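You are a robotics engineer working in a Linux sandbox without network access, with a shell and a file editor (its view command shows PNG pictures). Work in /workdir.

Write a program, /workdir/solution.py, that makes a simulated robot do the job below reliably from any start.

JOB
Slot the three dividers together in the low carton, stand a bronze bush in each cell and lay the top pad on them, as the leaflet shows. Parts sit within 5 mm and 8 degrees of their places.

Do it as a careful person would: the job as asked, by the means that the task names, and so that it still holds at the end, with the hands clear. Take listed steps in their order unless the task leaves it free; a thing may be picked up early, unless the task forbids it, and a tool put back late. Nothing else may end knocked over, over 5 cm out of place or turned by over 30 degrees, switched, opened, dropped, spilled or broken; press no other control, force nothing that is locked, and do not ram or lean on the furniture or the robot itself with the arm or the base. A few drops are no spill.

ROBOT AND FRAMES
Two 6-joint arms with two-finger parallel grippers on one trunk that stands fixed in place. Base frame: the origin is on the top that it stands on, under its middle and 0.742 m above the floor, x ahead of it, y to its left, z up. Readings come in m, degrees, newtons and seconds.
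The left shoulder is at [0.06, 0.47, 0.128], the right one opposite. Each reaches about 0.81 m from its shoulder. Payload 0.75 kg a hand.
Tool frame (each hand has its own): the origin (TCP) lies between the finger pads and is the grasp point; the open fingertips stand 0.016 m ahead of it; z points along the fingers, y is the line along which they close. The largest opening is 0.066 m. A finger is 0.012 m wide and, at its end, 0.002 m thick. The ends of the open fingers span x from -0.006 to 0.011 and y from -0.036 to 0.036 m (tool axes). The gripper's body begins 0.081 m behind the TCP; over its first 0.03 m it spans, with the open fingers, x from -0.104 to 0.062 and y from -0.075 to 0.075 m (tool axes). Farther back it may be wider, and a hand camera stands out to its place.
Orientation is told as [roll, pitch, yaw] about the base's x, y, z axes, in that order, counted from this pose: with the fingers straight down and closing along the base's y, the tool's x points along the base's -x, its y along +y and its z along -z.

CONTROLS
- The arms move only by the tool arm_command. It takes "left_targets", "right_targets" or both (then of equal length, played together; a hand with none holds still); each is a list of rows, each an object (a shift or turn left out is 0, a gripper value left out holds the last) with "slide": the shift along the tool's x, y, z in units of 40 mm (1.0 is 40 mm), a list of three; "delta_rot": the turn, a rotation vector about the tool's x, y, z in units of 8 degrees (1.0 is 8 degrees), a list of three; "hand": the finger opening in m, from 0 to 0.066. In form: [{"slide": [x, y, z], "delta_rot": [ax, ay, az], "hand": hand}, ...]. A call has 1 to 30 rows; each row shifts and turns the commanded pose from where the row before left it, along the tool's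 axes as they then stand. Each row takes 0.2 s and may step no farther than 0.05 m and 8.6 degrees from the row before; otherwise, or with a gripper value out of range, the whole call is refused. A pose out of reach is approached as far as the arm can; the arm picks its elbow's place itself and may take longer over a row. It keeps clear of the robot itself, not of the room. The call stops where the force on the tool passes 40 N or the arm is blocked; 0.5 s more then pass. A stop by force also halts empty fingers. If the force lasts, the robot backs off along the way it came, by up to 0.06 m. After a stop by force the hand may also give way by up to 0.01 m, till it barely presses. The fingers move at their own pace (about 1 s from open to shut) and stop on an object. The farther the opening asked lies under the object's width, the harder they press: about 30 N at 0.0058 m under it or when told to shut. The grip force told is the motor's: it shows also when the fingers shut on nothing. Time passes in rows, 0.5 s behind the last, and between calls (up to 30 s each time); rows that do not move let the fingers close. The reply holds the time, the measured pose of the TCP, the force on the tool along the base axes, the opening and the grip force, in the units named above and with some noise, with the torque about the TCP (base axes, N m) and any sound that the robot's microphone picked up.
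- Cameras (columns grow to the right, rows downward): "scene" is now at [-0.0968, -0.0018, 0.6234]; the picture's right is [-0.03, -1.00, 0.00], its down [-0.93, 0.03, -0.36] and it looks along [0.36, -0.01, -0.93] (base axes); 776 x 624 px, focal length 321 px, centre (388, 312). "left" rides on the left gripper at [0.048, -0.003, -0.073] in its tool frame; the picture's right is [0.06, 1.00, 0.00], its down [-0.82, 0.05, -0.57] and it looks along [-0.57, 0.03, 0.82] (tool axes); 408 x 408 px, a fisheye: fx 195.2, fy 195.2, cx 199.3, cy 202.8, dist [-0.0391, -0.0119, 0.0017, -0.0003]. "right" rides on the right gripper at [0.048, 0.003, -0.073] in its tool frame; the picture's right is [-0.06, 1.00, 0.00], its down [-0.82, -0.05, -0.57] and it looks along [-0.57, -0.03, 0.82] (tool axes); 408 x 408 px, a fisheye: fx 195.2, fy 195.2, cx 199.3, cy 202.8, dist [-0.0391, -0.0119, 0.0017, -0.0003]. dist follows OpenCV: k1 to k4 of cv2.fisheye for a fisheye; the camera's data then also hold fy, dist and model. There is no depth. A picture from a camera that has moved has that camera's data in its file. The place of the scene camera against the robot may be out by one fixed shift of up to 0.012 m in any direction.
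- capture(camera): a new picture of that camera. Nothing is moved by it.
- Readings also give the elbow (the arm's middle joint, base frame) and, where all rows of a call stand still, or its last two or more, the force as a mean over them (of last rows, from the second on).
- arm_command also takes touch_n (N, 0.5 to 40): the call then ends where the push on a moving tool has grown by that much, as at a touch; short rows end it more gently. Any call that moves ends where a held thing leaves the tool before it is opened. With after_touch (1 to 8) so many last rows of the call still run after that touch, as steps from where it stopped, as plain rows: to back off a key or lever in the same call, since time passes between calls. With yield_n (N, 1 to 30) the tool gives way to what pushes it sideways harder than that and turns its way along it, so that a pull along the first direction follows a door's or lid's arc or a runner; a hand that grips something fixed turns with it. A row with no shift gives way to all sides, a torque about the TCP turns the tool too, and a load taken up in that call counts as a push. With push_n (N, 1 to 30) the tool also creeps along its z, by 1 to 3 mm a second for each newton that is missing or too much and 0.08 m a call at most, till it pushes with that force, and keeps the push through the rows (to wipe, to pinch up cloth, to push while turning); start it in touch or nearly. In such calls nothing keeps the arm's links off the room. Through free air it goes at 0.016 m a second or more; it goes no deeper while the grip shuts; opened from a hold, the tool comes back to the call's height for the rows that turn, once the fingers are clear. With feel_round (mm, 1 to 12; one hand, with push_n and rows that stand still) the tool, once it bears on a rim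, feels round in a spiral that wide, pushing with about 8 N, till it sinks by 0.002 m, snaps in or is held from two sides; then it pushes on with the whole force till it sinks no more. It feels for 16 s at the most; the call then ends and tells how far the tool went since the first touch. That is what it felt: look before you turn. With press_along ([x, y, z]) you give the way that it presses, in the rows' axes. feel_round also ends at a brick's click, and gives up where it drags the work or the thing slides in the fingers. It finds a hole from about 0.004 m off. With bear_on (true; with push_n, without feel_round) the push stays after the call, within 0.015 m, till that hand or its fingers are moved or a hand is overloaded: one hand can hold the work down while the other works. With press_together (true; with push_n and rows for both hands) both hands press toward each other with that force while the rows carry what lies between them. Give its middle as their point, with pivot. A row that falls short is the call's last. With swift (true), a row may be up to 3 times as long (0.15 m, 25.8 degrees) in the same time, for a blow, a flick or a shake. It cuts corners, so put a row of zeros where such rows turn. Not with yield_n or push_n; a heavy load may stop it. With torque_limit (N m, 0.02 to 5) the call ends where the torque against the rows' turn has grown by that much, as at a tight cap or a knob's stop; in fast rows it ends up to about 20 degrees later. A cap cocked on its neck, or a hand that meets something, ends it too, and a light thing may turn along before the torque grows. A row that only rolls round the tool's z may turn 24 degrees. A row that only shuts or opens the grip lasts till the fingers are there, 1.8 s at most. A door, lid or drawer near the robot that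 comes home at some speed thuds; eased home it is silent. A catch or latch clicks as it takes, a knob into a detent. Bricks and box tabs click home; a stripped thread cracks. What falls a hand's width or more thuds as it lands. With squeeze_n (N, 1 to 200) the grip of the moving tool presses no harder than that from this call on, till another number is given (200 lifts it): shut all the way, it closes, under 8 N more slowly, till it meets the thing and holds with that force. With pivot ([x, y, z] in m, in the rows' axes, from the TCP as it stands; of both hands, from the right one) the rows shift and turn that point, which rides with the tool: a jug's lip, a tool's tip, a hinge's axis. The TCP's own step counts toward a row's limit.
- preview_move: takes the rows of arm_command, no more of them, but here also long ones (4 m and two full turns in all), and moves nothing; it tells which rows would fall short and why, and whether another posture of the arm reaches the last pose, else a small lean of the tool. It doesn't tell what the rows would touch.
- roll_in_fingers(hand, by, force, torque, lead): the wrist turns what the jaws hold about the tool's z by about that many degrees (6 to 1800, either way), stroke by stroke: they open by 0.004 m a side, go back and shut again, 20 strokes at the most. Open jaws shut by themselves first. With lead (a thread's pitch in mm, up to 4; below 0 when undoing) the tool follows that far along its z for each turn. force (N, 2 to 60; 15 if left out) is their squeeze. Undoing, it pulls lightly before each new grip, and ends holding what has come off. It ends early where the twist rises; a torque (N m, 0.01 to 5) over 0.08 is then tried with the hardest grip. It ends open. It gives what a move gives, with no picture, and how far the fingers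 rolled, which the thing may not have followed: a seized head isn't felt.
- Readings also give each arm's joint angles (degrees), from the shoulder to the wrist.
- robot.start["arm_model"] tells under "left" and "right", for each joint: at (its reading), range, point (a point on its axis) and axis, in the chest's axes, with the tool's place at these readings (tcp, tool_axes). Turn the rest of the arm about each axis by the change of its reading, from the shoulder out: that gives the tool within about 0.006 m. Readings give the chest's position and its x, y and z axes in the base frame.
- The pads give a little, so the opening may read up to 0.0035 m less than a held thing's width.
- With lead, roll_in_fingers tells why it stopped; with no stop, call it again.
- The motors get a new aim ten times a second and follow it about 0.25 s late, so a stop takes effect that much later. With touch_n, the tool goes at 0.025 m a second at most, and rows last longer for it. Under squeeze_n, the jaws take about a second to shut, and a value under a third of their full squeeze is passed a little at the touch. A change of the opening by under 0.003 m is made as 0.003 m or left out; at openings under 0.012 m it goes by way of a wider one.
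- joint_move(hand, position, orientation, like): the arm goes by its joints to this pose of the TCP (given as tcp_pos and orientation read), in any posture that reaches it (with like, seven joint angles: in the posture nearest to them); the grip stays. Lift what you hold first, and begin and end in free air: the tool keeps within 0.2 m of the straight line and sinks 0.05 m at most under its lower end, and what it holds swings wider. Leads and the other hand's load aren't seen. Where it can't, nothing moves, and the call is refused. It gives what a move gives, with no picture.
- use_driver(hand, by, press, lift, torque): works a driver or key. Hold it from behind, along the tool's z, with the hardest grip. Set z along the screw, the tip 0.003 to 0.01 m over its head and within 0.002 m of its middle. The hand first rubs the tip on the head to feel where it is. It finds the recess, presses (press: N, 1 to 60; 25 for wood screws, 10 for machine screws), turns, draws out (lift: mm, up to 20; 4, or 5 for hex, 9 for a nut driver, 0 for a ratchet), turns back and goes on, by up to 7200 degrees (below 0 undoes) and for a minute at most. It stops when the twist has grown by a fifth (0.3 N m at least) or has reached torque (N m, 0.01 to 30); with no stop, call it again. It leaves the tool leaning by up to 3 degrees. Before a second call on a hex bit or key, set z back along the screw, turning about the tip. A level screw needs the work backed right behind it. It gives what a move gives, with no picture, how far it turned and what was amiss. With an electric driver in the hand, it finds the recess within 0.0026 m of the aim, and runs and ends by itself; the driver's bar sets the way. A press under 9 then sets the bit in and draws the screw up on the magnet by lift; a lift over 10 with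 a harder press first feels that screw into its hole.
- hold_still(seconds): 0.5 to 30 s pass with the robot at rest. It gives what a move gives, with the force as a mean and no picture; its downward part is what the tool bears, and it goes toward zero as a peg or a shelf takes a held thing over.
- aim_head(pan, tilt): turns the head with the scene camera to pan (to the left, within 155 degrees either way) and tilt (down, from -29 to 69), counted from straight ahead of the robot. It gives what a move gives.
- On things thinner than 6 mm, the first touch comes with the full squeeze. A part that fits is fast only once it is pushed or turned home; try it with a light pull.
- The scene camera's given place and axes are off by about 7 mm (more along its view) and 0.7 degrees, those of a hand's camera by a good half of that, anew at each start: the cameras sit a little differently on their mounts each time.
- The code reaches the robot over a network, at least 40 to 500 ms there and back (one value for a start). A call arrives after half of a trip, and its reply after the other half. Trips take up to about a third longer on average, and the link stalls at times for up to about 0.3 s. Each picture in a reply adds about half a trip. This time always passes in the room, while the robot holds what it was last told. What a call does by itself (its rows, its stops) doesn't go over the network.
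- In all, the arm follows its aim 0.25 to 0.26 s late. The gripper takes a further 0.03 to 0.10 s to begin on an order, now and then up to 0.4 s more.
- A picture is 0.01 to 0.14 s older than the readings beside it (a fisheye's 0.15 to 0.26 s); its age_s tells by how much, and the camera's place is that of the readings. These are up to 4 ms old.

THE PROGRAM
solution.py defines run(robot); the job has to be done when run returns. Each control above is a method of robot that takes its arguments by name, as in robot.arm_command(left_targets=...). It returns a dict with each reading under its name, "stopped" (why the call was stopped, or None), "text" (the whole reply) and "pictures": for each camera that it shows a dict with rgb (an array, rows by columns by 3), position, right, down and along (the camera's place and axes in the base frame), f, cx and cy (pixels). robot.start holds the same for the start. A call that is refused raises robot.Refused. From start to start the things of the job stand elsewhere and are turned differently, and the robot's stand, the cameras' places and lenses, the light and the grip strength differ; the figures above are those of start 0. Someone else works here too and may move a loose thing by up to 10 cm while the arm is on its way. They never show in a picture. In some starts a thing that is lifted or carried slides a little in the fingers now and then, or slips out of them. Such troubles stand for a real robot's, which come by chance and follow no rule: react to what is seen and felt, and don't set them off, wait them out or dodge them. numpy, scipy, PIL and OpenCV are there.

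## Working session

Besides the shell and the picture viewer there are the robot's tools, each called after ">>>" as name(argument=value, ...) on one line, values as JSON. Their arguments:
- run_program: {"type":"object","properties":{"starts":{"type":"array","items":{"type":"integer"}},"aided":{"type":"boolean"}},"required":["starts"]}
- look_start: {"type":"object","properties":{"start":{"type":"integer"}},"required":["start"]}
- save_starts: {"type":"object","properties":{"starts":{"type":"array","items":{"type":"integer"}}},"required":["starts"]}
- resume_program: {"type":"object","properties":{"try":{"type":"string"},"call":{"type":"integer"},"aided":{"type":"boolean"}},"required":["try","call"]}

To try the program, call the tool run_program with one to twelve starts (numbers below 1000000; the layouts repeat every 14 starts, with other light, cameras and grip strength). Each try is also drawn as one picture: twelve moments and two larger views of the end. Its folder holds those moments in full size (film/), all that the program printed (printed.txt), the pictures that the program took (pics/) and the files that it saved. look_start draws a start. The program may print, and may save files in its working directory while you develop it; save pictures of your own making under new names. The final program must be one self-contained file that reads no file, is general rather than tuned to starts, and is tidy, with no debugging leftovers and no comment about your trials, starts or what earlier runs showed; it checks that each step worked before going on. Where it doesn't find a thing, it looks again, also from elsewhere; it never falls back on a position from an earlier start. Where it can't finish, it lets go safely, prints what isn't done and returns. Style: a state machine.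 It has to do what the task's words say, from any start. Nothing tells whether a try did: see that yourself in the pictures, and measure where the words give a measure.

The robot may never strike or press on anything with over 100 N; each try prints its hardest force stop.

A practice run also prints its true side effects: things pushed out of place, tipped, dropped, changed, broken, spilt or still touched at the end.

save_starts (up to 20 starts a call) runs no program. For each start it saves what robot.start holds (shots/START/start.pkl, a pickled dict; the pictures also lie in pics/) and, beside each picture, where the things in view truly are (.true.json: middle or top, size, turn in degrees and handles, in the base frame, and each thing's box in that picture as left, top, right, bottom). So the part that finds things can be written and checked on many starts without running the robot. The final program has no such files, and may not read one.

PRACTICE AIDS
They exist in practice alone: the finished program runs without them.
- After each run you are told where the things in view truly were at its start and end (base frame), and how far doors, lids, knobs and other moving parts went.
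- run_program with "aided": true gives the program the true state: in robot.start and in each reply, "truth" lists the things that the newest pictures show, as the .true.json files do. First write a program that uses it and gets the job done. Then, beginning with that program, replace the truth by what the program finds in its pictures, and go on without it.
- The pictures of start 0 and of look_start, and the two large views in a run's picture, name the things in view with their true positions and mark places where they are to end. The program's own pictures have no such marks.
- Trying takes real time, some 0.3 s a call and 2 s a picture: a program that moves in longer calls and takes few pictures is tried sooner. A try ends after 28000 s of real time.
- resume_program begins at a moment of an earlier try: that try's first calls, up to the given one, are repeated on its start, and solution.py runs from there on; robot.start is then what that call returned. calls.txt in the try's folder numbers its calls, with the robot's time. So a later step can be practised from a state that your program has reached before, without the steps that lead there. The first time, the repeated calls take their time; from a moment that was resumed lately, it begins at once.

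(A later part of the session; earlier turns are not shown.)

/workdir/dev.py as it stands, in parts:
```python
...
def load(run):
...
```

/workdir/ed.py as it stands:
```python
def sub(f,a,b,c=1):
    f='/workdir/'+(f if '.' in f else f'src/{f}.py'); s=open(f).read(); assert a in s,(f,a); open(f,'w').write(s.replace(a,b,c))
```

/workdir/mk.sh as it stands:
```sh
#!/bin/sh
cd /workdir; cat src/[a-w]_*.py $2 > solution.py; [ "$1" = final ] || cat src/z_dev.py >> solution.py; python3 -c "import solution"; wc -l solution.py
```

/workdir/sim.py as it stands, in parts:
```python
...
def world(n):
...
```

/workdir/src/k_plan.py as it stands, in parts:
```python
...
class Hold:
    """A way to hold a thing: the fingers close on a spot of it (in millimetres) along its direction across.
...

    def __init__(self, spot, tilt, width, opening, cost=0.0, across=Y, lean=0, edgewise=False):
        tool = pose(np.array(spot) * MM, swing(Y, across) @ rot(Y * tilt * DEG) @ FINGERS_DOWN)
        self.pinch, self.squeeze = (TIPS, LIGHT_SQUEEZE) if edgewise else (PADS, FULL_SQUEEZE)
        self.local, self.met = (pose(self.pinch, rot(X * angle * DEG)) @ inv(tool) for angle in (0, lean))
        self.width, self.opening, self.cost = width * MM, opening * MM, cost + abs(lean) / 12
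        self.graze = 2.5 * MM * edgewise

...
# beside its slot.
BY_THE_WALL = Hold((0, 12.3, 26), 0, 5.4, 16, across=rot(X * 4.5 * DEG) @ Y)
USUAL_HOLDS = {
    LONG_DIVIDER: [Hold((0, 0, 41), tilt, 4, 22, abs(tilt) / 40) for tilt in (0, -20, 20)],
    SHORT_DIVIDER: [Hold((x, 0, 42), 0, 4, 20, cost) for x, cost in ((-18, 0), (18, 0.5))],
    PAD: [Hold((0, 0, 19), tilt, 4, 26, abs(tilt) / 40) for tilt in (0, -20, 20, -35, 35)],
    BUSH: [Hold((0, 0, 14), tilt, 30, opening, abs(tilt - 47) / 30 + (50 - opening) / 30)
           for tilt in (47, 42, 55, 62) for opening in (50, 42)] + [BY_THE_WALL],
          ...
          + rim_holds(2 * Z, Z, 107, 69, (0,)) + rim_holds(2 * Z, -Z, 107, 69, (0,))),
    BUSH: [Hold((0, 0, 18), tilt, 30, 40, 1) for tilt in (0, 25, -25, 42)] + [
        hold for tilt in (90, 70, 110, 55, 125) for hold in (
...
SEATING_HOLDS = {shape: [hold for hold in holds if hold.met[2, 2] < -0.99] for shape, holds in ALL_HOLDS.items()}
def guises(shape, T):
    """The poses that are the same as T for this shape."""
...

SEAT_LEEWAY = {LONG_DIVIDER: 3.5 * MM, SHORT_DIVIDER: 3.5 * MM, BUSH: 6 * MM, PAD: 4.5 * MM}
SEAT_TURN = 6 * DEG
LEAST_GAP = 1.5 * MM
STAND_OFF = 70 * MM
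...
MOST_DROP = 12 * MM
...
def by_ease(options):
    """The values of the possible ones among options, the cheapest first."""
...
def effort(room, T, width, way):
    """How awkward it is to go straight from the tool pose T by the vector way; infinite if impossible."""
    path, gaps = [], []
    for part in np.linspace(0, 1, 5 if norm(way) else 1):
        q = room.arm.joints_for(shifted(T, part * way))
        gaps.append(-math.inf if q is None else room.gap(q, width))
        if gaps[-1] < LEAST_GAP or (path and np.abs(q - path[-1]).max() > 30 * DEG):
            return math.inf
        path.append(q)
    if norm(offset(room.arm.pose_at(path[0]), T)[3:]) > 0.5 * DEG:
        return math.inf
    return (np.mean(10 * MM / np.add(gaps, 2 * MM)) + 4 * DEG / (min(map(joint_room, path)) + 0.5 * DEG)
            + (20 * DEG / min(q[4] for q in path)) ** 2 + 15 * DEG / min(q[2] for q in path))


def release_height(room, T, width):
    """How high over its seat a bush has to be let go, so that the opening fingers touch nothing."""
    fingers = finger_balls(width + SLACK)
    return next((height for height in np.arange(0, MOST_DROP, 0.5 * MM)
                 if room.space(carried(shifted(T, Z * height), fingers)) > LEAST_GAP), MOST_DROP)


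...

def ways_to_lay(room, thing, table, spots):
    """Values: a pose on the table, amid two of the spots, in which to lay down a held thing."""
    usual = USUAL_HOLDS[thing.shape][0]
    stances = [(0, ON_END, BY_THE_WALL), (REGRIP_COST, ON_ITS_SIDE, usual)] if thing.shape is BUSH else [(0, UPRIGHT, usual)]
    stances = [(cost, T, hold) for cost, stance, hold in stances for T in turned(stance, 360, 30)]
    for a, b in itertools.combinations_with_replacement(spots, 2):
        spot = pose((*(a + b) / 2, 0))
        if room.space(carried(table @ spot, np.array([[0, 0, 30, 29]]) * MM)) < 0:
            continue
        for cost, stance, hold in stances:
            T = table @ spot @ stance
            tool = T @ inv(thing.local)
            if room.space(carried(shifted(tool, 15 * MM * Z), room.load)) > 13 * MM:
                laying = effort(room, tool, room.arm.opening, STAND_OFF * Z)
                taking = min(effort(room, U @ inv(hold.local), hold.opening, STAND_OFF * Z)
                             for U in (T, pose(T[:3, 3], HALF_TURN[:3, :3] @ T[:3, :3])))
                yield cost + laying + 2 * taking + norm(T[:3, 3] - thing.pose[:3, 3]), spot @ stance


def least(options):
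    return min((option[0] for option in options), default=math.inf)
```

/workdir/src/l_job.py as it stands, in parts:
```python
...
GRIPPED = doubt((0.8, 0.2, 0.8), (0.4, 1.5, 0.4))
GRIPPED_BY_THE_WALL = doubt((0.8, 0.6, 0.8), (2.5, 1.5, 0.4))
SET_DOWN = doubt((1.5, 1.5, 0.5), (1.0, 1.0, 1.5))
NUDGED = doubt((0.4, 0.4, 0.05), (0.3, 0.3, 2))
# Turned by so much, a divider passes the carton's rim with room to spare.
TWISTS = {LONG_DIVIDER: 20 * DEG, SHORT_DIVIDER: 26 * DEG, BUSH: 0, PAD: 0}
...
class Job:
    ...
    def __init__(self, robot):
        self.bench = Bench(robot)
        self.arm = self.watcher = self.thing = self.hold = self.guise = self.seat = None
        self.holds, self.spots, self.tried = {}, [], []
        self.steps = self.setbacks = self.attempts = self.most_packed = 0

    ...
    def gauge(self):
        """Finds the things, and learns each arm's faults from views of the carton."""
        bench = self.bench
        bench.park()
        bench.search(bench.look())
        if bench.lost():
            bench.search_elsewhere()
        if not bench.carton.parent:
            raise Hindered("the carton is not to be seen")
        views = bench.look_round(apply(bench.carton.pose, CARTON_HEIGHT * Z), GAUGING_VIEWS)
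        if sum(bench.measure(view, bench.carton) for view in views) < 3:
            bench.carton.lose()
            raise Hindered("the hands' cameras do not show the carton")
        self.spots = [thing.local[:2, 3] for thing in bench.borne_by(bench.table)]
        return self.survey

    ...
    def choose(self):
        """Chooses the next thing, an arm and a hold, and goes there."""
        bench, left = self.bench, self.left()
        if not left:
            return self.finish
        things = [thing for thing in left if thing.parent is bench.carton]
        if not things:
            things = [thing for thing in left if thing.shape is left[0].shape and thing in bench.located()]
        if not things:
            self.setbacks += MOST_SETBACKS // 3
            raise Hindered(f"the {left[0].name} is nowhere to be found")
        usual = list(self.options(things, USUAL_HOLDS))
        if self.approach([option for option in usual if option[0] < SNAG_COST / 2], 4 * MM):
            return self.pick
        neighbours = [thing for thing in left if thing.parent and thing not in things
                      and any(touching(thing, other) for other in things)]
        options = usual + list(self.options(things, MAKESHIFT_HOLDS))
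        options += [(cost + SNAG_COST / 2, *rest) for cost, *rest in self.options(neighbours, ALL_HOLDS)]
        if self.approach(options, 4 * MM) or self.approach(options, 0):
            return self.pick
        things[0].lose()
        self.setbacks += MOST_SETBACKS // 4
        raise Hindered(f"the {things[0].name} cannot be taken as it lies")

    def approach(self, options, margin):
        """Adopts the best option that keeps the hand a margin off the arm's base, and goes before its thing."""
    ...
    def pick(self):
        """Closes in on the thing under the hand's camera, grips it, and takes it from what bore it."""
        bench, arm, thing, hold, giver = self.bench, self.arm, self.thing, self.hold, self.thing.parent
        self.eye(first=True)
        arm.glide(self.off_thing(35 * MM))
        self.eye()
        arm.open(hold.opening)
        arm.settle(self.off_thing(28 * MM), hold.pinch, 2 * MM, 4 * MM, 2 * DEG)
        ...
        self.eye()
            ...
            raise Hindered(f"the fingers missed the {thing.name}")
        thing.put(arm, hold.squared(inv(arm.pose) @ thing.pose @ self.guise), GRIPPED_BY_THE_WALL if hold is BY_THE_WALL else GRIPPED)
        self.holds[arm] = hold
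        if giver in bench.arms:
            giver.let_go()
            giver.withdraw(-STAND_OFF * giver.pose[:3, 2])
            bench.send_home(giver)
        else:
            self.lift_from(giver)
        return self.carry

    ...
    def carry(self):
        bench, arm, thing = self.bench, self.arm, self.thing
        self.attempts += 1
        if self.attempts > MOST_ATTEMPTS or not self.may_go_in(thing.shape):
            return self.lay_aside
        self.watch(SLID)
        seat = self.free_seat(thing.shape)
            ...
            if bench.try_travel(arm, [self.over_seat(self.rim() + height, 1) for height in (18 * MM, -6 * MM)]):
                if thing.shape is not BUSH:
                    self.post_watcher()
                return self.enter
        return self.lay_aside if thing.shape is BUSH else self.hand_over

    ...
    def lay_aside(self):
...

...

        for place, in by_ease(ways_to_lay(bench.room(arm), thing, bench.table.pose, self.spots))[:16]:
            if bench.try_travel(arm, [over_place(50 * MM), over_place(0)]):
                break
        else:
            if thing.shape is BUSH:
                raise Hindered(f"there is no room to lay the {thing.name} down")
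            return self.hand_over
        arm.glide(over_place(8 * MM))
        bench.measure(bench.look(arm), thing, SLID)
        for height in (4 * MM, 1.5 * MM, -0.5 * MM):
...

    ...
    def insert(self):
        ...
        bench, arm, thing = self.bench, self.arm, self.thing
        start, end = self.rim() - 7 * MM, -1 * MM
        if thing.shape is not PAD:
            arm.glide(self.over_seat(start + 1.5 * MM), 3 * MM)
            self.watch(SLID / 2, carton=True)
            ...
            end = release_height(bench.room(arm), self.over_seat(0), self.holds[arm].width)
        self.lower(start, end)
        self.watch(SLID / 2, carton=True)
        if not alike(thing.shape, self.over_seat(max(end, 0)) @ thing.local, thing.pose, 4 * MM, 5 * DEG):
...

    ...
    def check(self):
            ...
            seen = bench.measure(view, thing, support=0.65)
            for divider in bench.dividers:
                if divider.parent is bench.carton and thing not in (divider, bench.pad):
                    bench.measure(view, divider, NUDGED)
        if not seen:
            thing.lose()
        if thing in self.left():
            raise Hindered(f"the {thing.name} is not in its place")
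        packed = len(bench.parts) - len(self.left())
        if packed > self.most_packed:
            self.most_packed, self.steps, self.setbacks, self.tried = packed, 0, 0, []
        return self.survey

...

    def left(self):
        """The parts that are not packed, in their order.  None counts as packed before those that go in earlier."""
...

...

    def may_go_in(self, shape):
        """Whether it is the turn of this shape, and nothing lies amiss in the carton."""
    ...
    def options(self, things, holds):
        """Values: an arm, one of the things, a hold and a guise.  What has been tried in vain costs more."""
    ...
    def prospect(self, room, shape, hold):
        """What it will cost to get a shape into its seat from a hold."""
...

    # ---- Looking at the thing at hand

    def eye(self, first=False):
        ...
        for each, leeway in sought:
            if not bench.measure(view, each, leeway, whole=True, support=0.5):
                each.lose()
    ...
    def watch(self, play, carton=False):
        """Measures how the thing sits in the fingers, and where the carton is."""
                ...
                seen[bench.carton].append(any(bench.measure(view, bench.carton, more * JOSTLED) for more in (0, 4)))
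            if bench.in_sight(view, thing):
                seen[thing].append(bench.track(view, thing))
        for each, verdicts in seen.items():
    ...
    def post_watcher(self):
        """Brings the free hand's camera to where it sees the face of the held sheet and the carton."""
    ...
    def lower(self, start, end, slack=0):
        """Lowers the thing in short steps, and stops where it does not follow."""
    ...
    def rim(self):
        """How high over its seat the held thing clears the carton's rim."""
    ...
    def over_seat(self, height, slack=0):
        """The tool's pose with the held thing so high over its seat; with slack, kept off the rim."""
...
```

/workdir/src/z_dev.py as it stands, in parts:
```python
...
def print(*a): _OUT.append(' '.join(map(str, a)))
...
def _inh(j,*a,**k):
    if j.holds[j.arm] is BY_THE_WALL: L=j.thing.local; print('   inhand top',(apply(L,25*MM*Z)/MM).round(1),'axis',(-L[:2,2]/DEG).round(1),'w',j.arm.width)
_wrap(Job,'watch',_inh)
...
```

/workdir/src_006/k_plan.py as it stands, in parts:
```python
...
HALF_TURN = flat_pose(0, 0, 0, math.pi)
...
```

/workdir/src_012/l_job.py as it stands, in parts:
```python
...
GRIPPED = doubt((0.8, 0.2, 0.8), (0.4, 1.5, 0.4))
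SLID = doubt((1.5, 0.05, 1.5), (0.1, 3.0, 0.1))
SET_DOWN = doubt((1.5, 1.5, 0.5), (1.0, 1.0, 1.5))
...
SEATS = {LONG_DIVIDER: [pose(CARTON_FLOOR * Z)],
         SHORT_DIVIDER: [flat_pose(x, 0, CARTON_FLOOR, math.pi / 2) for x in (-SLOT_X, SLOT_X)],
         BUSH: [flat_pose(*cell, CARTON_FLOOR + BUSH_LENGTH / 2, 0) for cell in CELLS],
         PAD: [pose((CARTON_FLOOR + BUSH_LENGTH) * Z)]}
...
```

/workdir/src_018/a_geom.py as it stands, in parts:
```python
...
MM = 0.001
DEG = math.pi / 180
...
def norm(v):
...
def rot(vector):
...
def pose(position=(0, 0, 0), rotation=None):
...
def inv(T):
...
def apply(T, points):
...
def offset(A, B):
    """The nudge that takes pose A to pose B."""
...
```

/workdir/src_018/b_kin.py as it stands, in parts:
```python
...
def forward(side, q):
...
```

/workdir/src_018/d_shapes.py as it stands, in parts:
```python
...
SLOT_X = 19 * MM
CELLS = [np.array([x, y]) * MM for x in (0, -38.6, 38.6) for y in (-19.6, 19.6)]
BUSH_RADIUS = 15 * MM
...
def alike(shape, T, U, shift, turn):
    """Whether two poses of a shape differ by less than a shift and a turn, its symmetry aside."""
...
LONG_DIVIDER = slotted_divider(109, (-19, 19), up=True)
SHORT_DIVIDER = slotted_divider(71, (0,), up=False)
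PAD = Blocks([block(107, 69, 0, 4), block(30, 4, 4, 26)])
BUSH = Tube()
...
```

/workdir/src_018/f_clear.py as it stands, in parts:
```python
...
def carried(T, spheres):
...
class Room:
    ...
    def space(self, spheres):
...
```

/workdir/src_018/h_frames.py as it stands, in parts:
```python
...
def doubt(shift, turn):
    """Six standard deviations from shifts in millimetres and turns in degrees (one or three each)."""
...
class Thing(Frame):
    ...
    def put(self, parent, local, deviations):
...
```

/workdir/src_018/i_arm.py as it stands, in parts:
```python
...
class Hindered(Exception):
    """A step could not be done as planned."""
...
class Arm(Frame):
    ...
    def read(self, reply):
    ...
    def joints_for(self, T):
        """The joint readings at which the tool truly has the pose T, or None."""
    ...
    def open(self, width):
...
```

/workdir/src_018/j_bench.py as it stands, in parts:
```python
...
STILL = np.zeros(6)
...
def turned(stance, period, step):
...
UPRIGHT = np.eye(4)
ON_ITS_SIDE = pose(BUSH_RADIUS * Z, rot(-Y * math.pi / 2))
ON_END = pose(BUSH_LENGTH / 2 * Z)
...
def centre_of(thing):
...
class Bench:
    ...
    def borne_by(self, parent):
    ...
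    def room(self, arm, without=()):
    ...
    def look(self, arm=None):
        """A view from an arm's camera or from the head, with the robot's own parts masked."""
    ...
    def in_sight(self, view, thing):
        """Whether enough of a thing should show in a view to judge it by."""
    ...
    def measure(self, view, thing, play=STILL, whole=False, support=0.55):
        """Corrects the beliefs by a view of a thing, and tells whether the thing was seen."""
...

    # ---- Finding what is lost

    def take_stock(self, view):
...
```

View /workdir/v/m.png

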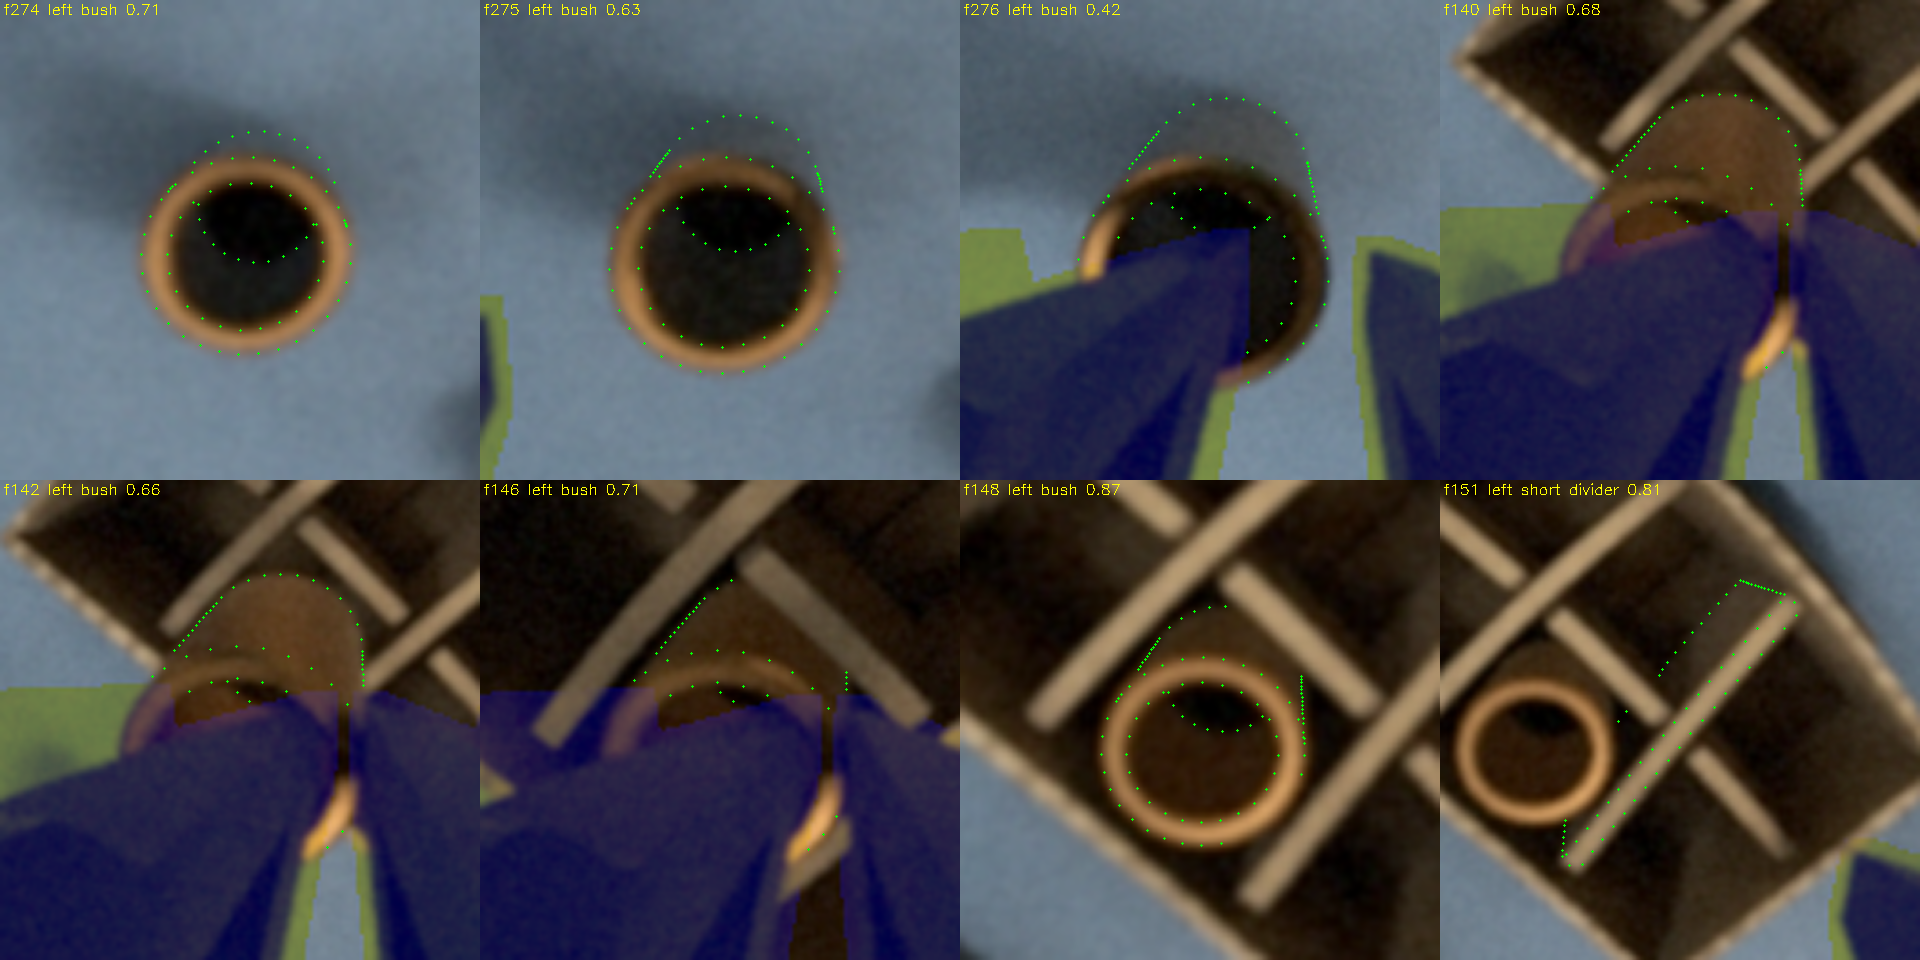

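```bash
cd /workdir && python3 t36.py 019; sed -n 449,451p runs/019_start155/dev.txt; cat src/b_kin.py | sed -n 1,75p; cat > t39.py <<'E'
from sim import *
import sys
R=[]
for f in sorted(sum((glob.glob(f'runs/{p}*/mov.pkl') for p in sys.argv[1:]),[])):
    for m in pickle.load(open(f,'rb')):
        if m['state'] in ('pick','enter') and norm(m['goal']-m['q0'])<15*DEG:
            A,B=forward(m['side'],m['goal']),forward(m['side'],m['q']); d=(B[:3,3]-A[:3,3])/MM; R.append([*m['goal']/DEG,norm(d[:2]),abs(d[2])])
R=np.array(R)
for j,bins in ((2,[0,20,25,30,35,40,50,60,80,100,120,135,150]),(4,[0,20,30,40,60,90,100,105,110,115,130])):
    print('q',j+1,*[f"{a}:{s.sum()} {np.sqrt((R[s,6:]**2).mean(0)).round(1)}" for a,b in zip(bins,bins[1:]) for s in [(R[:,j]>=a)&(R[:,j]<b)] if s.any()])
E
python3 t39.py 013 017 018 019
```

```text
fw y drop tiltfw tilty cell before after heading
27
[  0.15   0.76   6.99  -0.09  -0.03   0.    -2.18   0.28  -0.4    0.4   -0.61 -11.9 ]
[ 0.92  0.71  1.97  1.16  0.3  29.71 19.48  1.3   1.01  1.47  0.99 91.31]
[[ 1.    0.07  0.11 -0.2  -0.33]
 [ 0.07  1.    0.23  0.1   0.28]
 [ 0.11  0.23  1.    0.38  0.24]
 [-0.2   0.1   0.38  1.    0.38]
 [-0.33  0.28  0.24  0.38  1.  ]]
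[0.82 1.16 1.69 1.98 2.46] [0.76 1.34 1.94 3.07 5.23]
   f219 right bush@right ok s0.70 n55 chi3 0.9 1.7 0.3 3.5 0.4 0.1
   inhand top [  3.5 -12.1   9.3] axis [ 0.5 -1.1] w 0.005
[1001s c678] enter right bush [208. 104. 104.] [ 75.  51.  28.   2.  99. -63.] 0.005

# --------------------------------------------------------------------------
# Arm kinematics: waist, shoulder, elbow, forearm roll, wrist bend, wrist roll
# --------------------------------------------------------------------------

SIDES = ("left", "right")
SHOULDER = {"left": np.array([0.06, 0.47, 0.1281]), "right": np.array([0.06, -0.47, 0.1281])}
JOINT_SIGN = {"left": np.array([-1, 1, 1, -1, 1, -1]), "right": np.ones(6)}
UPPER_ARM = np.array([0.05955, 0.0, 0.3])
FOREARM = 0.3
HAND_LENGTH = 0.1997
STRETCH = 0.601
JOINT_LOW = np.array([-173, -102, 2, -173, 8, -173]) * DEG
JOINT_HIGH = np.array([173, 69, 177, 173, 125, 173]) * DEG
FLANGE_TO_TOOL = np.array([[0.0, 0, 1], [0, 1, 0], [-1, 0, 0]])


def chain(side, q):
    """The tool's pose, and a point and the axis of each joint."""
    waist = rot(Z * q[0])
    elbow = SHOULDER[side] + waist @ rot(Y * q[1]) @ UPPER_ARM
    forearm = waist @ rot(Y * (q[1] + q[2] - math.pi / 2))
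    wrist = elbow + forearm[:, 0] * FOREARM
    rolled = forearm @ rot(X * q[3])
    R = rolled @ rot(Y * q[4]) @ rot(X * q[5]) @ FLANGE_TO_TOOL
    points = np.array([SHOULDER[side], SHOULDER[side], elbow, wrist, wrist, wrist])
    axes = np.array([Z, waist[:, 1], waist[:, 1], forearm[:, 0], rolled[:, 1], R[:, 2]])
    return pose(wrist + R[:, 2] * HAND_LENGTH, R), points, axes


def forward(side, q):
    return chain(side, q)[0]


def jacobian(side, q):
    """The tool's shift and turn, in its own axes, for a turn of each joint."""
    T, points, axes = chain(side, q)
    R = T[:3, :3]
    return np.r_[(np.cross(axes, T[:3, 3] - points) @ R).T, (axes @ R).T]


def weight_torques(side, q):
    """The torque that the arm's own weight puts on each joint."""
    T, points, axes = chain(side, q)
    torques = np.zeros(6)
    for centre, mass, joints in ((0.35 * points[1] + 0.65 * points[2], 0.8, 2),
                                 ((points[2] + points[3]) / 2, 0.75, 3), (apply(T, (-0.012, 0, -0.11)), 0.8, 6)):
        torques[:joints] += (np.cross(centre - points[:joints], -9.8 * mass * Z) * axes[:joints]).sum(1)
    return torques


def posture(side, T):
    """The joint angles for the tool pose T, or None.  At full stretch the tool may lean a little."""
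    for _ in range(40):
        w = T[:3, 3] - T[:3, 2] * HAND_LENGTH - SHOULDER[side]
        if not STRETCH < norm(w) < STRETCH + 0.03:
            break
        T = pose(T[:3, 3], rot(unit(np.cross(T[:3, 2], w)) * 0.2 * DEG) @ T[:3, :3])
    reach, upper = norm(w), norm(UPPER_ARM)
    if not 0.05 < reach <= STRETCH:
        return None
    spread = math.acos((upper ** 2 + reach ** 2 - FOREARM ** 2) / (2 * upper * reach))
    bend = math.acos((reach ** 2 - upper ** 2 - FOREARM ** 2) / (2 * upper * FOREARM))
    crank = math.atan2(UPPER_ARM[0], UPPER_ARM[2])
    arm = [heading(w), math.acos(w[2] / reach) - spread - crank, bend + crank]
    forearm = rot(Z * arm[0]) @ rot(Y * (arm[1] + arm[2] - math.pi / 2))
    M = forearm.T @ T[:3, :3] @ FLANGE_TO_TOOL.T
    q = np.array(arm + [math.atan2(M[1, 0], -M[2, 0]), math.acos(np.clip(M[0, 0], -1, 1)),
                        math.atan2(M[0, 1], M[0, 2])])
    return q if joint_room(q) > 0 else None


def joint_room(q):
    """How far the nearest joint is from the end of its range."""
    return min(np.min(q - JOINT_LOW), np.min(JOINT_HIGH - q))
q 3 25:28 [1.7 4.4] 30:14 [1.4 1.3] 35:31 [1.  1.7] 40:119 [1.4 3. ] 50:147 [1.1 2. ] 60:498 [1.3 1.6] 80:1074 [1.  1.3] 100:870 [1.  1.1] 120:624 [0.9 0.9] 135:580 [1.  0.8]
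q 5 0:8 [1.5 1.5] 20:57 [1.2 1.8] 30:114 [1.3 2.1] 40:835 [1.  1.2] 60:2765 [1.  1.3] 90:205 [1.3 1.7] 100:54 [1.6 3.3] 105:9 [1.4 1.2] 110:3 [0.3 0.5]
```

```bash
cd /workdir && python3 - <<'E'
from ed import sub
import re
sub('d_shapes','for x in (0, -38.6, 38.6) for y in (-19.6, 19.6)]','for y in (-19.4, 19.4) for x in (0, -38.4, 38.4)]')
sub('k_plan','''def __init__(self, spot, tilt, width, opening, cost=0.0, across=Y, lean=0, edgewise=False):''','''def __init__(self, spot, tilt, width, opening, cost=0.0, across=Y, lean=0, edgewise=False, graze=False):''')
sub('k_plan','self.graze = 2.5 * MM * edgewise','self.graze = 2.5 * MM * (edgewise or graze)')
sub('k_plan','''BY_THE_WALL = Hold((0, 12.3, 26), 0, 5.4, 16, across=rot(X * 4.5 * DEG) @ Y)
''','''THROUGH_THE_WALL = rot(X * 1.2 * DEG) @ Y
BY_THE_WALL = Hold((0, 12, 27), 0, 5.4, 17, across=THROUGH_THE_WALL)
BY_THE_RIM = Hold((0, 12, 29), 0, 5.4, 9.5, 3, THROUGH_THE_WALL, graze=True)
''')
sub('k_plan','BUSH: [Hold((0, 0, 18), tilt, 30, 40, 1)','BUSH: [BY_THE_RIM] + [Hold((0, 0, 18), tilt, 30, 40, 1)')
sub('k_plan','''SEAT_LEEWAY = {LONG_DIVIDER: 3.5 * MM, SHORT_DIVIDER: 3.5 * MM, BUSH: 6 * MM, PAD: 4.5 * MM}
SEAT_TURN = 6 * DEG
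''','')
sub('k_plan','+ 15 * DEG / min(q[2] for q in path))','+ (50 * DEG / min(q[2] for q in path)) ** 2)')
sub('k_plan','fingers)) > LEAST_GAP), MOST_DROP)','fingers)) > 3 * MM), MOST_DROP)')
s=open('src/k_plan.py').read(); a=s.index('def ways_to_lay'); b=s.index('def least(')
open('src/k_plan.py','w').write(s[:a]+'''def ways_to_lay(room, local, stance, spots, takers, hold):
    """Values: a pose on one of the spots for a thing that has the pose local in the hand, and is to rest in a stance.

    One of the takers [(cost, room)] has to get a hold on it there."""
    free = (spot for spot in spots if room.space(np.array([[*spot + 30 * MM * Z, 29 * MM]])) > 0)
    for rank, spot in enumerate(itertools.islice(free, 14)):
        for T in (shifted(U, spot) for U in turned(stance, 360, 30)):
            tool, halves = T @ inv(local), (T, pose(T[:3, 3], HALF_TURN[:3, :3] @ T[:3, :3]))
            laying = effort(room, tool, room.arm.opening, STAND_OFF * Z)
            if laying < math.inf and room.space(carried(shifted(tool, 15 * MM * Z), room.load)) > 13 * MM:
                yield rank / 20 + laying + min(cost + effort(taker, U @ inv(hold.local), hold.opening, STAND_OFF * Z)
                                               for cost, taker in takers for U in halves), T


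'''+s[b:])
sub('l_job','''GRIPPED_BY_THE_WALL = doubt((0.8, 0.6, 0.8), (2.5, 1.5, 0.4))
''','')
sub('l_job','GRIPPED_BY_THE_WALL if hold is BY_THE_WALL else GRIPPED','GRIPPED')
sub('l_job','''NUDGED = doubt((0.4, 0.4, 0.05), (0.3, 0.3, 2))
''','''# How far from its seat a part is left alone, counts as packed, and can be set right without drawing it out.
NEAT, PACKED, NEAR = (3 * MM, 3 * DEG), (4.5 * MM, 7 * DEG), (9 * MM, 25 * DEG)
''')
sub('j_bench','''SLID = doubt(''','''NUDGED = doubt((0.4, 0.4, 0.05), (0.3, 0.3, 5))
SLID = doubt(''')
sub('j_bench','''    # ---- Finding what is lost
''','''    def inspect(self, view):
        """Measures the dividers in the carton, which turn at the least touch."""
        for divider in self.dividers:
            if divider.parent is self.carton and self.in_sight(view, divider):
                self.measure(view, divider, NUDGED, support=0.65)

    # ---- Finding what is lost
''')
sub('l_job','''            for divider in bench.dividers:
                if divider.parent is bench.carton and thing not in (divider, bench.pad):
                    bench.measure(view, divider, NUDGED)
''','''            if thing is not bench.pad:
                bench.inspect(view)
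''')
sub('l_job','''        if thing in self.left():
            raise Hindered(f"the {thing.name} is not in its place")
''','''        if not self.sits(thing, PACKED):
            raise Hindered(f"the {thing.name} is not in its place")
''')
sub('l_job','self.setbacks, self.tried = packed, 0, 0, []','self.setbacks, self.tried, self.righted = packed, 0, 0, [], []')
sub('l_job','''self.holds, self.spots, self.tried = {}, [], []''','''self.holds, self.spots, self.tried, self.righted, self.righting = {}, [], [], [], False''')
sub('l_job','''        self.spots = [thing.local[:2, 3] for thing in bench.borne_by(bench.table)]
''','''        places = [thing.local[:3, 3] * (1, 1, 0) for thing in bench.borne_by(bench.table)]
        self.spots = [(a + b) / 2 for a, b in itertools.combinations_with_replacement(places, 2)]
''')
sub('l_job','''        bench, left = self.bench, self.left()
        if not left:
''','''        bench, left = self.bench, self.left()
        askew = [thing for thing in bench.parts
                 if self.sits(thing, NEAR) and not self.sits(thing, NEAT) and self.righted.count(thing) < 2]
        self.righting = self.approach(self.options(askew, SEATING_HOLDS), 0)
        if self.righting:
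            self.righted.append(self.thing)
            return self.pick
        if not left:
''')
sub('l_job','''        self.holds[arm] = hold
        if giver in bench.arms:
''','''        self.holds[arm] = hold
        if self.righting:
            seats = [guise for seat in SEATS[thing.shape] for guise in guises(thing.shape, giver.pose @ seat)]
            self.seat = inv(giver.pose) @ min(seats, key=lambda T: norm(offset(T, thing.pose) / doubt(1, 1)))
            return self.insert
        if giver in bench.arms:
''')
sub('l_job','''                if thing.shape is not BUSH:
                    self.post_watcher()
''','''                self.post_watcher()
''')
sub('l_job','''        for place, in by_ease(ways_to_lay(bench.room(arm), thing, bench.table.pose, self.spots))[:16]:
''','''        for place in self.resting_places():
''')
sub('l_job','''        start, end = self.rim() - 7 * MM, -1 * MM
        if thing.shape is not PAD:
''','''        end = -1 * MM
        if thing.shape is BUSH:
            end = release_height(bench.room(arm), self.over_seat(0), self.holds[arm].width)
        start = end + 3 * MM if self.righting else self.rim() - 7 * MM
        if thing.shape is not PAD or self.righting:
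''')
sub('l_job','''        if thing.shape is BUSH:
            end = release_height(bench.room(arm), self.over_seat(0), self.holds[arm].width)
        self.lower(start, end)
''','''        self.lower(start, end)
''')
sub('l_job','''        self.attempts += 1
''','''        self.attempts, self.righting = self.attempts + 1, False
''')
s=open('src/l_job.py').read(); a=s.index('    def left(self)'); b=s.index('    def may_go_in')
open('src/l_job.py','w').write(s[:a]+'''    def sits(self, thing, leeway):
        return thing.parent is self.bench.carton and any(
            alike(thing.shape, seat, thing.local, *leeway) for seat in SEATS[thing.shape])

    def left(self):
        """The parts that are not packed, in their order.  None counts as packed before those that go in earlier."""
        left = []
        for thing in self.bench.parts:
            if not self.sits(thing, PACKED) or (left and thing.shape is not left[0].shape):
                left.append(thing)
        return left

'''+s[b:])
sub('l_job','''    # ---- Looking at the thing at hand
''','''    def resting_places(self):
        """Yields poses on the table from which the held thing can be taken anew: a bush on end if it can be."""
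        bench, thing, table = self.bench, self.thing, self.bench.table.pose
        stances = [(ON_ITS_SIDE if thing.shape is BUSH else UPRIGHT, USUAL_HOLDS[thing.shape][0])]
        stances = [(ON_END, BY_THE_WALL)] * (thing.shape is BUSH) + stances
        takers = [(self.prospect(room, thing.shape, stances[0][1]), room) for room in map(bench.room, bench.arms)]
        spots = sorted(apply(table, self.spots),
                       key=lambda spot: norm(spot - centre_of(thing)) + norm(spot - centre_of(bench.carton)))
        for stance, hold in stances:
            for T, in by_ease(ways_to_lay(bench.room(self.arm), thing.local, stance, spots, takers, hold))[:16]:
                yield inv(table) @ T

    # ---- Looking at the thing at hand
''')
sub('l_job','whole=True, support=0.5):','whole=True, support=0.5 if first else 0.35):')
sub('l_job','''            if bench.in_sight(view, thing):
''','''                if self.attempts > 1 and thing.shape is BUSH:
                    bench.inspect(view)
            if bench.in_sight(view, thing):
''')
sub('l_job','bench.measure(bench.look(arm), thing, SLID)','self.watch(SLID)')
sub('l_job','''        bench, arm, thing = self.bench, self.arm, self.thing

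        def over_place''','''        bench, arm, thing = self.bench, self.arm, self.thing

        def over_place''')
sub('z_dev','j.holds[j.arm] is BY_THE_WALL','j.holds[j.arm] in (BY_THE_WALL,BY_THE_RIM)')
E
cat > t38.py <<'E'
from sim import *
import time
print([len(v) for v in SEATING_HOLDS.values()])
for n in (0,1,4,10,12):
    j,b=world(n)
    P=[t.local[:3,3]*(1,1,0) for t in b.borne_by(b.table)]; j.spots=[(p+q)/2 for p,q in itertools.combinations_with_replacement(P,2)]
    for d,s in zip(b.dividers,SEATS[LONG_DIVIDER]+SEATS[SHORT_DIVIDER]): d.put(b.carton,shifted(s,.4*MM*Z),STILL)
    for s in SEATS[BUSH]:
        t0=time.time(); O=by_ease(j.options([t for t in b.bushes if t.parent is b.table],USUAL_HOLDS)); t1=time.time()
        if not O: print('none'); break
        arm,thing,hold,guise=O[0]
        T=shifted(thing.pose@guise@inv(hold.met),Z*.075); arm.q=arm.joints_for(T); p=thing.pose[:3,3]; thing.put(arm,hold.local,STILL); arm.opening=hold.opening; j.arm,j.thing=arm,thing
        W=list(itertools.islice(j.resting_places(),16)); t2=time.time(); thing.put(b.table,W[0],STILL); arm.q=arm.home
        O=sorted(j.options([thing],USUAL_HOLDS),key=lambda o:o[0]); thing.put(b.carton,s,STILL)
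        rt=[least(j.options([t],SEATING_HOLDS)) for t in (thing,b.dividers[1])]
        print(n,f'{t1-t0:.1f}s {t2-t1:.1f}s',arm.side,p[:2],W[0][:3,3],sum(w[2,3]>.02 for w in W),O[0][1].side,round(O[0][0],1),np.round(rt,1))
E
python3 t38.py
```

```text
[7, 6, 3, 1]
0 5.7s 3.1s left [0.23 0.19] [0.2  0.13 0.03] 16 left 3.9 [inf 2.1]
0 5.2s 3.1s left [0.16 0.25] [0.14 0.1  0.03] 16 left 4.6 [inf 2.1]
0 4.2s 2.7s left [0.25 0.07] [0.23 0.07 0.03] 16 left 3.9 [inf 2.1]
0 3.3s 2.3s left [ 0.24 -0.06] [0.18 0.08 0.03] 16 left 4.0 [inf inf]
0 1.6s 3.4s left [0.15 0.32] [0.14 0.1  0.03] 16 left 4.5 [inf inf]
none
1 6.0s 0.9s right [ 0.3 -0.1] [0.27 0.11 0.03] 16 left 3.7 [inf 2.2]
1 5.0s 1.9s left [0.32 0.02] [0.28 0.12 0.03] 16 left 3.7 [inf 2.2]
1 4.2s 2.1s left [0.34 0.18] [0.34 0.18 0.03] 16 left 3.6 [inf 2.2]
1 3.6s 2.5s left [0.25 0.34] [0.17 0.27 0.03] 16 left 3.5 [inf inf]
1 2.5s 2.3s left [0.01 0.3 ] [0.11 0.25 0.01] 0 left 15.9 [inf inf]
1 2.6s 2.1s left [0.08 0.2 ] [0.1  0.18 0.03] 16 left 3.5 [inf inf]
4 5.9s 2.7s left [0.11 0.16] [0.13 0.13 0.03] 16 left 3.9 [inf 2.2]
4 5.0s 2.5s left [0.26 0.1 ] [0.26 0.1  0.03] 16 left 4.6 [inf 2.2]
4 4.1s 1.9s left [ 0.3  -0.01] [0.26 0.1  0.03] 16 left 3.8 [inf 2.2]
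4 3.8s 2.9s left [0.2 0.4] [0.18 0.13 0.03] 16 left 3.9 [inf inf]
4 3.4s 1.2s right [ 0.31 -0.1 ] [ 0.27 -0.13  0.03] 16 right 3.6 [inf inf]
4 1.6s 3.3s left [0.21 0.32] [0.18 0.13 0.03] 16 left 3.7 [inf inf]
10 6.5s 2.3s right [ 0.12 -0.09] [ 0.12 -0.09  0.03] 16 right 4.1 [inf 2.1]
10 5.1s 1.9s right [-0.03 -0.11] [ 0.12 -0.09  0.03] 16 left 4.9 [inf 2.1]
10 4.5s 3.1s right [ 0.2  -0.22] [ 0.17 -0.08  0.03] 16 right 3.8 [inf 2.1]
10 3.6s 2.0s right [ 0.27 -0.  ] [ 0.17 -0.08  0.03] 16 right 4.2 [inf inf]
10 2.3s 2.5s right [ 0.06 -0.33] [ 0.12 -0.06  0.03] 16 left 4.3 [inf inf]
10 2.1s 2.6s right [ 0.01 -0.19] [ 0.12 -0.09  0.03] 16 right 3.9 [inf inf]
12 6.2s 2.3s left [0.19 0.13] [0.17 0.12 0.03] 16 left 4.0 [inf 2.1]
12 5.3s 2.9s left [0.25 0.13] [0.18 0.04 0.03] 16 right 4.1 [inf 2.1]
12 4.5s 2.2s left [0.24 0.05] [0.18 0.04 0.03] 16 left 4.0 [inf 2.1]
12 3.4s 1.5s right [ 0.23 -0.06] [ 0.23 -0.06  0.03] 16 right 3.7 [inf inf]
12 3.0s 1.9s right [ 0.21 -0.13] [ 0.21 -0.13  0.03] 16 right 3.6 [inf inf]
12 1.3s 3.4s left [0.14 0.36] [0.13 0.11 0.03] 16 left 3.8 [inf inf]
```

```bash
cd /workdir && python3 - <<'E'
from ed import sub
sub('k_plan','edgewise=False, graze=False):','edgewise=False, graze=0):')
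sub('k_plan','self.graze = 2.5 * MM * (edgewise or graze)','self.graze = (graze + 2.5 * edgewise) * MM')
sub('k_plan','graze=True','graze=4')
sub('k_plan','enumerate(itertools.islice(free, 14))','enumerate(free)')
sub('l_job','''            for T, in by_ease(ways_to_lay(bench.room(self.arm), thing.local, stance, spots, takers, hold))[:16]:
''','''            ways = ways_to_lay(bench.room(self.arm), thing.local, stance, spots, takers, hold)
            for T, in by_ease(itertools.islice(ways, 40))[:16]:
''')
E
sed -i 's/for n in (0,1,4,10,12)/for n in (1,2,3,5,6,8,9,11,13)/' t38.py; python3 t38.py | cut -d' ' -f1,3- | grep -v -E ' 16 (left|right) [34]'; ./mk.sh
```

```text
[7, 3, 1]
1 1.6s left [0.01 0.3 ] [0.11 0.25 0.01] 0 left 15.9 [6.7 inf]
none
none
9 1.4s left [ 0.15 -0.17] [0.18 0.13 0.01] 0 left 15.8 [ 7. inf]
2487 solution.py
```

>>> run_program(starts=[147,150,155,158,159,160], aided=true)

```text
start 147: the program ran to its end; ended at 2494 s after 1352 calls; force stops 0; side effects: none; picture: runs/020_start147/film.png
truly, at the start (base frame, m): long divider middle [0.15, -0.305, 0.029], turned 78.0 degrees; short divider middle [0.111, -0.297, 0.029], turned 78.0 degrees; short divider middle [0.072, -0.289, 0.029], turned 78.0 degrees; bronze bush middle [0.207, 0.279, 0.008], turned -19.0 degrees; bronze bush middle [0.069, 0.177, 0.008], turned -52.0 degrees; bronze bush middle [0.186, 0.148, 0.008], turned -36.0 degrees; bronze bush middle [0.104, 0.096, 0.008], turned -46.0 degrees; bronze bush middle [0.161, -0.136, 0.008], turned 170.0 degrees; bronze bush middle [0.199, 0.376, 0.008], turned -124.0 degrees; top pad middle [0.05, 0.273, 0.006], turned -21.0 degrees; low carton middle [0.105, -0.032, 0.025], turned 95.0 degrees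; divider holder middle [0.111, -0.297, 0.005], turned 78.0 degrees
truly, at the end (base frame, m): bronze bush middle [0.082, 0.007, 0.024], turned 116.0 degrees; top pad middle [0.108, -0.031, 0.062], turned -85.0 degrees; divider holder middle [0.11, -0.297, 0.005], turned 78.0 degrees
Setback: the bush did not go home.
Setback: the right arm did not get there: stopped in row 9 (right hand): the held thing left the tool; the com
Done: the dividers, the bushes and the top pad are in the carton.
cpu 273

start 150: the program ran to its end; ended at 1524 s after 1003 calls; force stops 0; side effects: none; picture: runs/020_start150/film.png
truly, at the start (base frame, m): long divider middle [0.191, 0.283, 0.036], turned -109.0 degrees; short divider middle [0.228, 0.27, 0.036], turned -109.0 degrees; short divider middle [0.266, 0.258, 0.036], turned -109.0 degrees; bronze bush middle [0.122, -0.087, 0.015], turned 61.0 degrees; bronze bush middle [0.266, -0.002, 0.015], turned 3.0 degrees; bronze bush middle [-0.034, -0.108, 0.015], turned 82.0 degrees; bronze bush middle [0.011, -0.194, 0.015], turned -179.0 degrees; bronze bush middle [0.056, -0.328, 0.015], turned 101.0 degrees; bronze bush middle [0.204, -0.219, 0.015], turned 173.0 degrees; top pad middle [0.11, -0.23, 0.013], turned -80.0 degrees; leaflet middle [0.482, 0.145, 0.133], turned -86.0 degrees; divider holder middle [0.228, 0.27, 0.012], turned -109.0 degrees; low carton middle [0.142, 0.052, 0.032], turned -91.0 degrees
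truly, at the end (base frame, m): top pad middle [0.142, 0.049, 0.069], turned -91.0 degrees; divider holder middle [0.228, 0.27, 0.012], turned -109.0 degrees; leaflet middle [0.482, 0.145, 0.133], turned -86.0 degrees
Done: the dividers, the bushes and the top pad are in the carton.
cpu 186

start 155: the program ran to its end; ended at 1254 s after 858 calls; force stops 0; side effects: none; picture: runs/020_start155/film.png
truly, at the start (base frame, m): long divider middle [0.228, -0.104, 0.032], turned 100.0 degrees; short divider middle [0.188, -0.111, 0.032], turned 100.0 degrees; short divider middle [0.149, -0.117, 0.032], turned 100.0 degrees; bronze bush middle [0.301, -0.096, 0.011], turned 38.0 degrees; bronze bush middle [0.339, 0.18, 0.011], turned 105.0 degrees; bronze bush middle [0.012, 0.305, 0.011], turned -54.0 degrees; bronze bush middle [0.317, 0.024, 0.011], turned -33.0 degrees; bronze bush middle [0.254, 0.337, 0.011], turned -82.0 degrees; bronze bush middle [0.079, 0.199, 0.011], turned -160.0 degrees; top pad middle [0.218, 0.2, 0.009], turned 23.0 degrees; divider holder middle [0.188, -0.111, 0.008], turned 100.0 degrees; low carton middle [0.187, 0.061, 0.028], turned 92.0 degrees
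truly, at the end (base frame, m): top pad middle [0.189, 0.061, 0.065], turned -87.0 degrees; divider holder middle [0.188, -0.111, 0.008], turned 100.0 degrees; low carton middle [0.189, 0.061, 0.028], turned 92.0 degrees
Done: the dividers, the bushes and the top pad are in the carton.
cpu 172

start 158: the program ran to its end; ended at 1646 s after 965 calls; force stops 0; side effects: none; picture: runs/020_start158/film.png
truly, at the start (base frame, m): long divider middle [0.283, -0.237, 0.03], turned 107.0 degrees; short divider middle [0.245, -0.249, 0.03], turned 107.0 degrees; short divider middle [0.206, -0.261, 0.03], turned 107.0 degrees; bronze bush middle [0.312, -0.104, 0.009], turned -87.0 degrees; bronze bush middle [0.259, 0.095, 0.009], turned 81.0 degrees; bronze bush middle [0.21, 0.321, 0.009], turned 18.0 degrees; bronze bush middle [0.299, -0.008, 0.009], turned 168.0 degrees; bronze bush middle [0.109, 0.164, 0.009], turned -26.0 degrees; bronze bush middle [0.201, 0.404, 0.009], turned -175.0 degrees; top pad middle [0.007, 0.158, 0.007], turned -110.0 degrees; divider holder middle [0.245, -0.249, 0.006], turned 107.0 degrees; low carton middle [0.171, -0.028, 0.026], turned 92.0 degrees
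truly, at the end (base frame, m): top pad middle [0.171, -0.028, 0.062], turned -87.0 degrees; divider holder middle [0.244, -0.249, 0.006], turned 108.0 degrees
Setback: the bush did not go home.
Done: the dividers, the bushes and the top pad are in the carton.
cpu 177

start 159: the program ran to its end; ended at 1397 s after 889 calls; force stops 0; side effects: none; picture: runs/020_start159/film.png
truly, at the start (base frame, m): long divider middle [0.097, -0.238, 0.026], turned 117.0 degrees; short divider middle [0.061, -0.256, 0.026], turned 117.0 degrees; short divider middle [0.025, -0.274, 0.026], turned 117.0 degrees; bronze bush middle [0.253, 0.135, 0.005], turned -84.0 degrees; bronze bush middle [0.203, 0.339, 0.005], turned 62.0 degrees; bronze bush middle [-0.019, 0.298, 0.005], turned 159.0 degrees; bronze bush middle [0.13, 0.259, 0.005], turned -61.0 degrees; bronze bush middle [0.257, -0.072, 0.005], turned -91.0 degrees; bronze bush middle [0.216, 0.05, 0.005], turned 41.0 degrees; top pad middle [0.103, 0.13, 0.003], turned -160.0 degrees; low carton middle [0.124, -0.011, 0.022], turned 86.0 degrees; divider holder middle [0.061, -0.256, 0.002], turned 117.0 degrees
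truly, at the end (base frame, m): top pad middle [0.126, -0.01, 0.059], turned 86.0 degrees; divider holder middle [0.061, -0.256, 0.002], turned 117.0 degrees
Done: the dividers, the bushes and the top pad are in the carton.
cpu 170

start 160: the program ran to its end; ended at 1446 s after 929 calls; force stops 0; side effects: none; picture: runs/020_start160/film.png
truly, at the start (base frame, m): long divider middle [0.212, -0.182, 0.035], turned 104.0 degrees; short divider middle [0.173, -0.192, 0.035], turned 104.0 degrees; short divider middle [0.135, -0.201, 0.035], turned 104.0 degrees; bronze bush middle [0.279, 0.078, 0.014], turned 23.0 degrees; bronze bush middle [0.191, 0.279, 0.014], turned -178.0 degrees; bronze bush middle [0.205, 0.386, 0.014], turned -43.0 degrees; bronze bush middle [0.234, 0.19, 0.014], turned 146.0 degrees; bronze bush middle [0.071, 0.086, 0.014], turned 170.0 degrees; bronze bush middle [0.261, -0.008, 0.014], turned 101.0 degrees; top pad middle [0.004, 0.14, 0.012], turned 106.0 degrees; divider holder middle [0.173, -0.192, 0.011], turned 104.0 degrees; low carton middle [0.128, -0.017, 0.031], turned 91.0 degrees
truly, at the end (base frame, m): top pad middle [0.128, -0.019, 0.068], turned -88.0 degrees; divider holder middle [0.172, -0.192, 0.011], turned 105.0 degrees
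Done: the dividers, the bushes and the top pad are in the carton.
cpu 187
```

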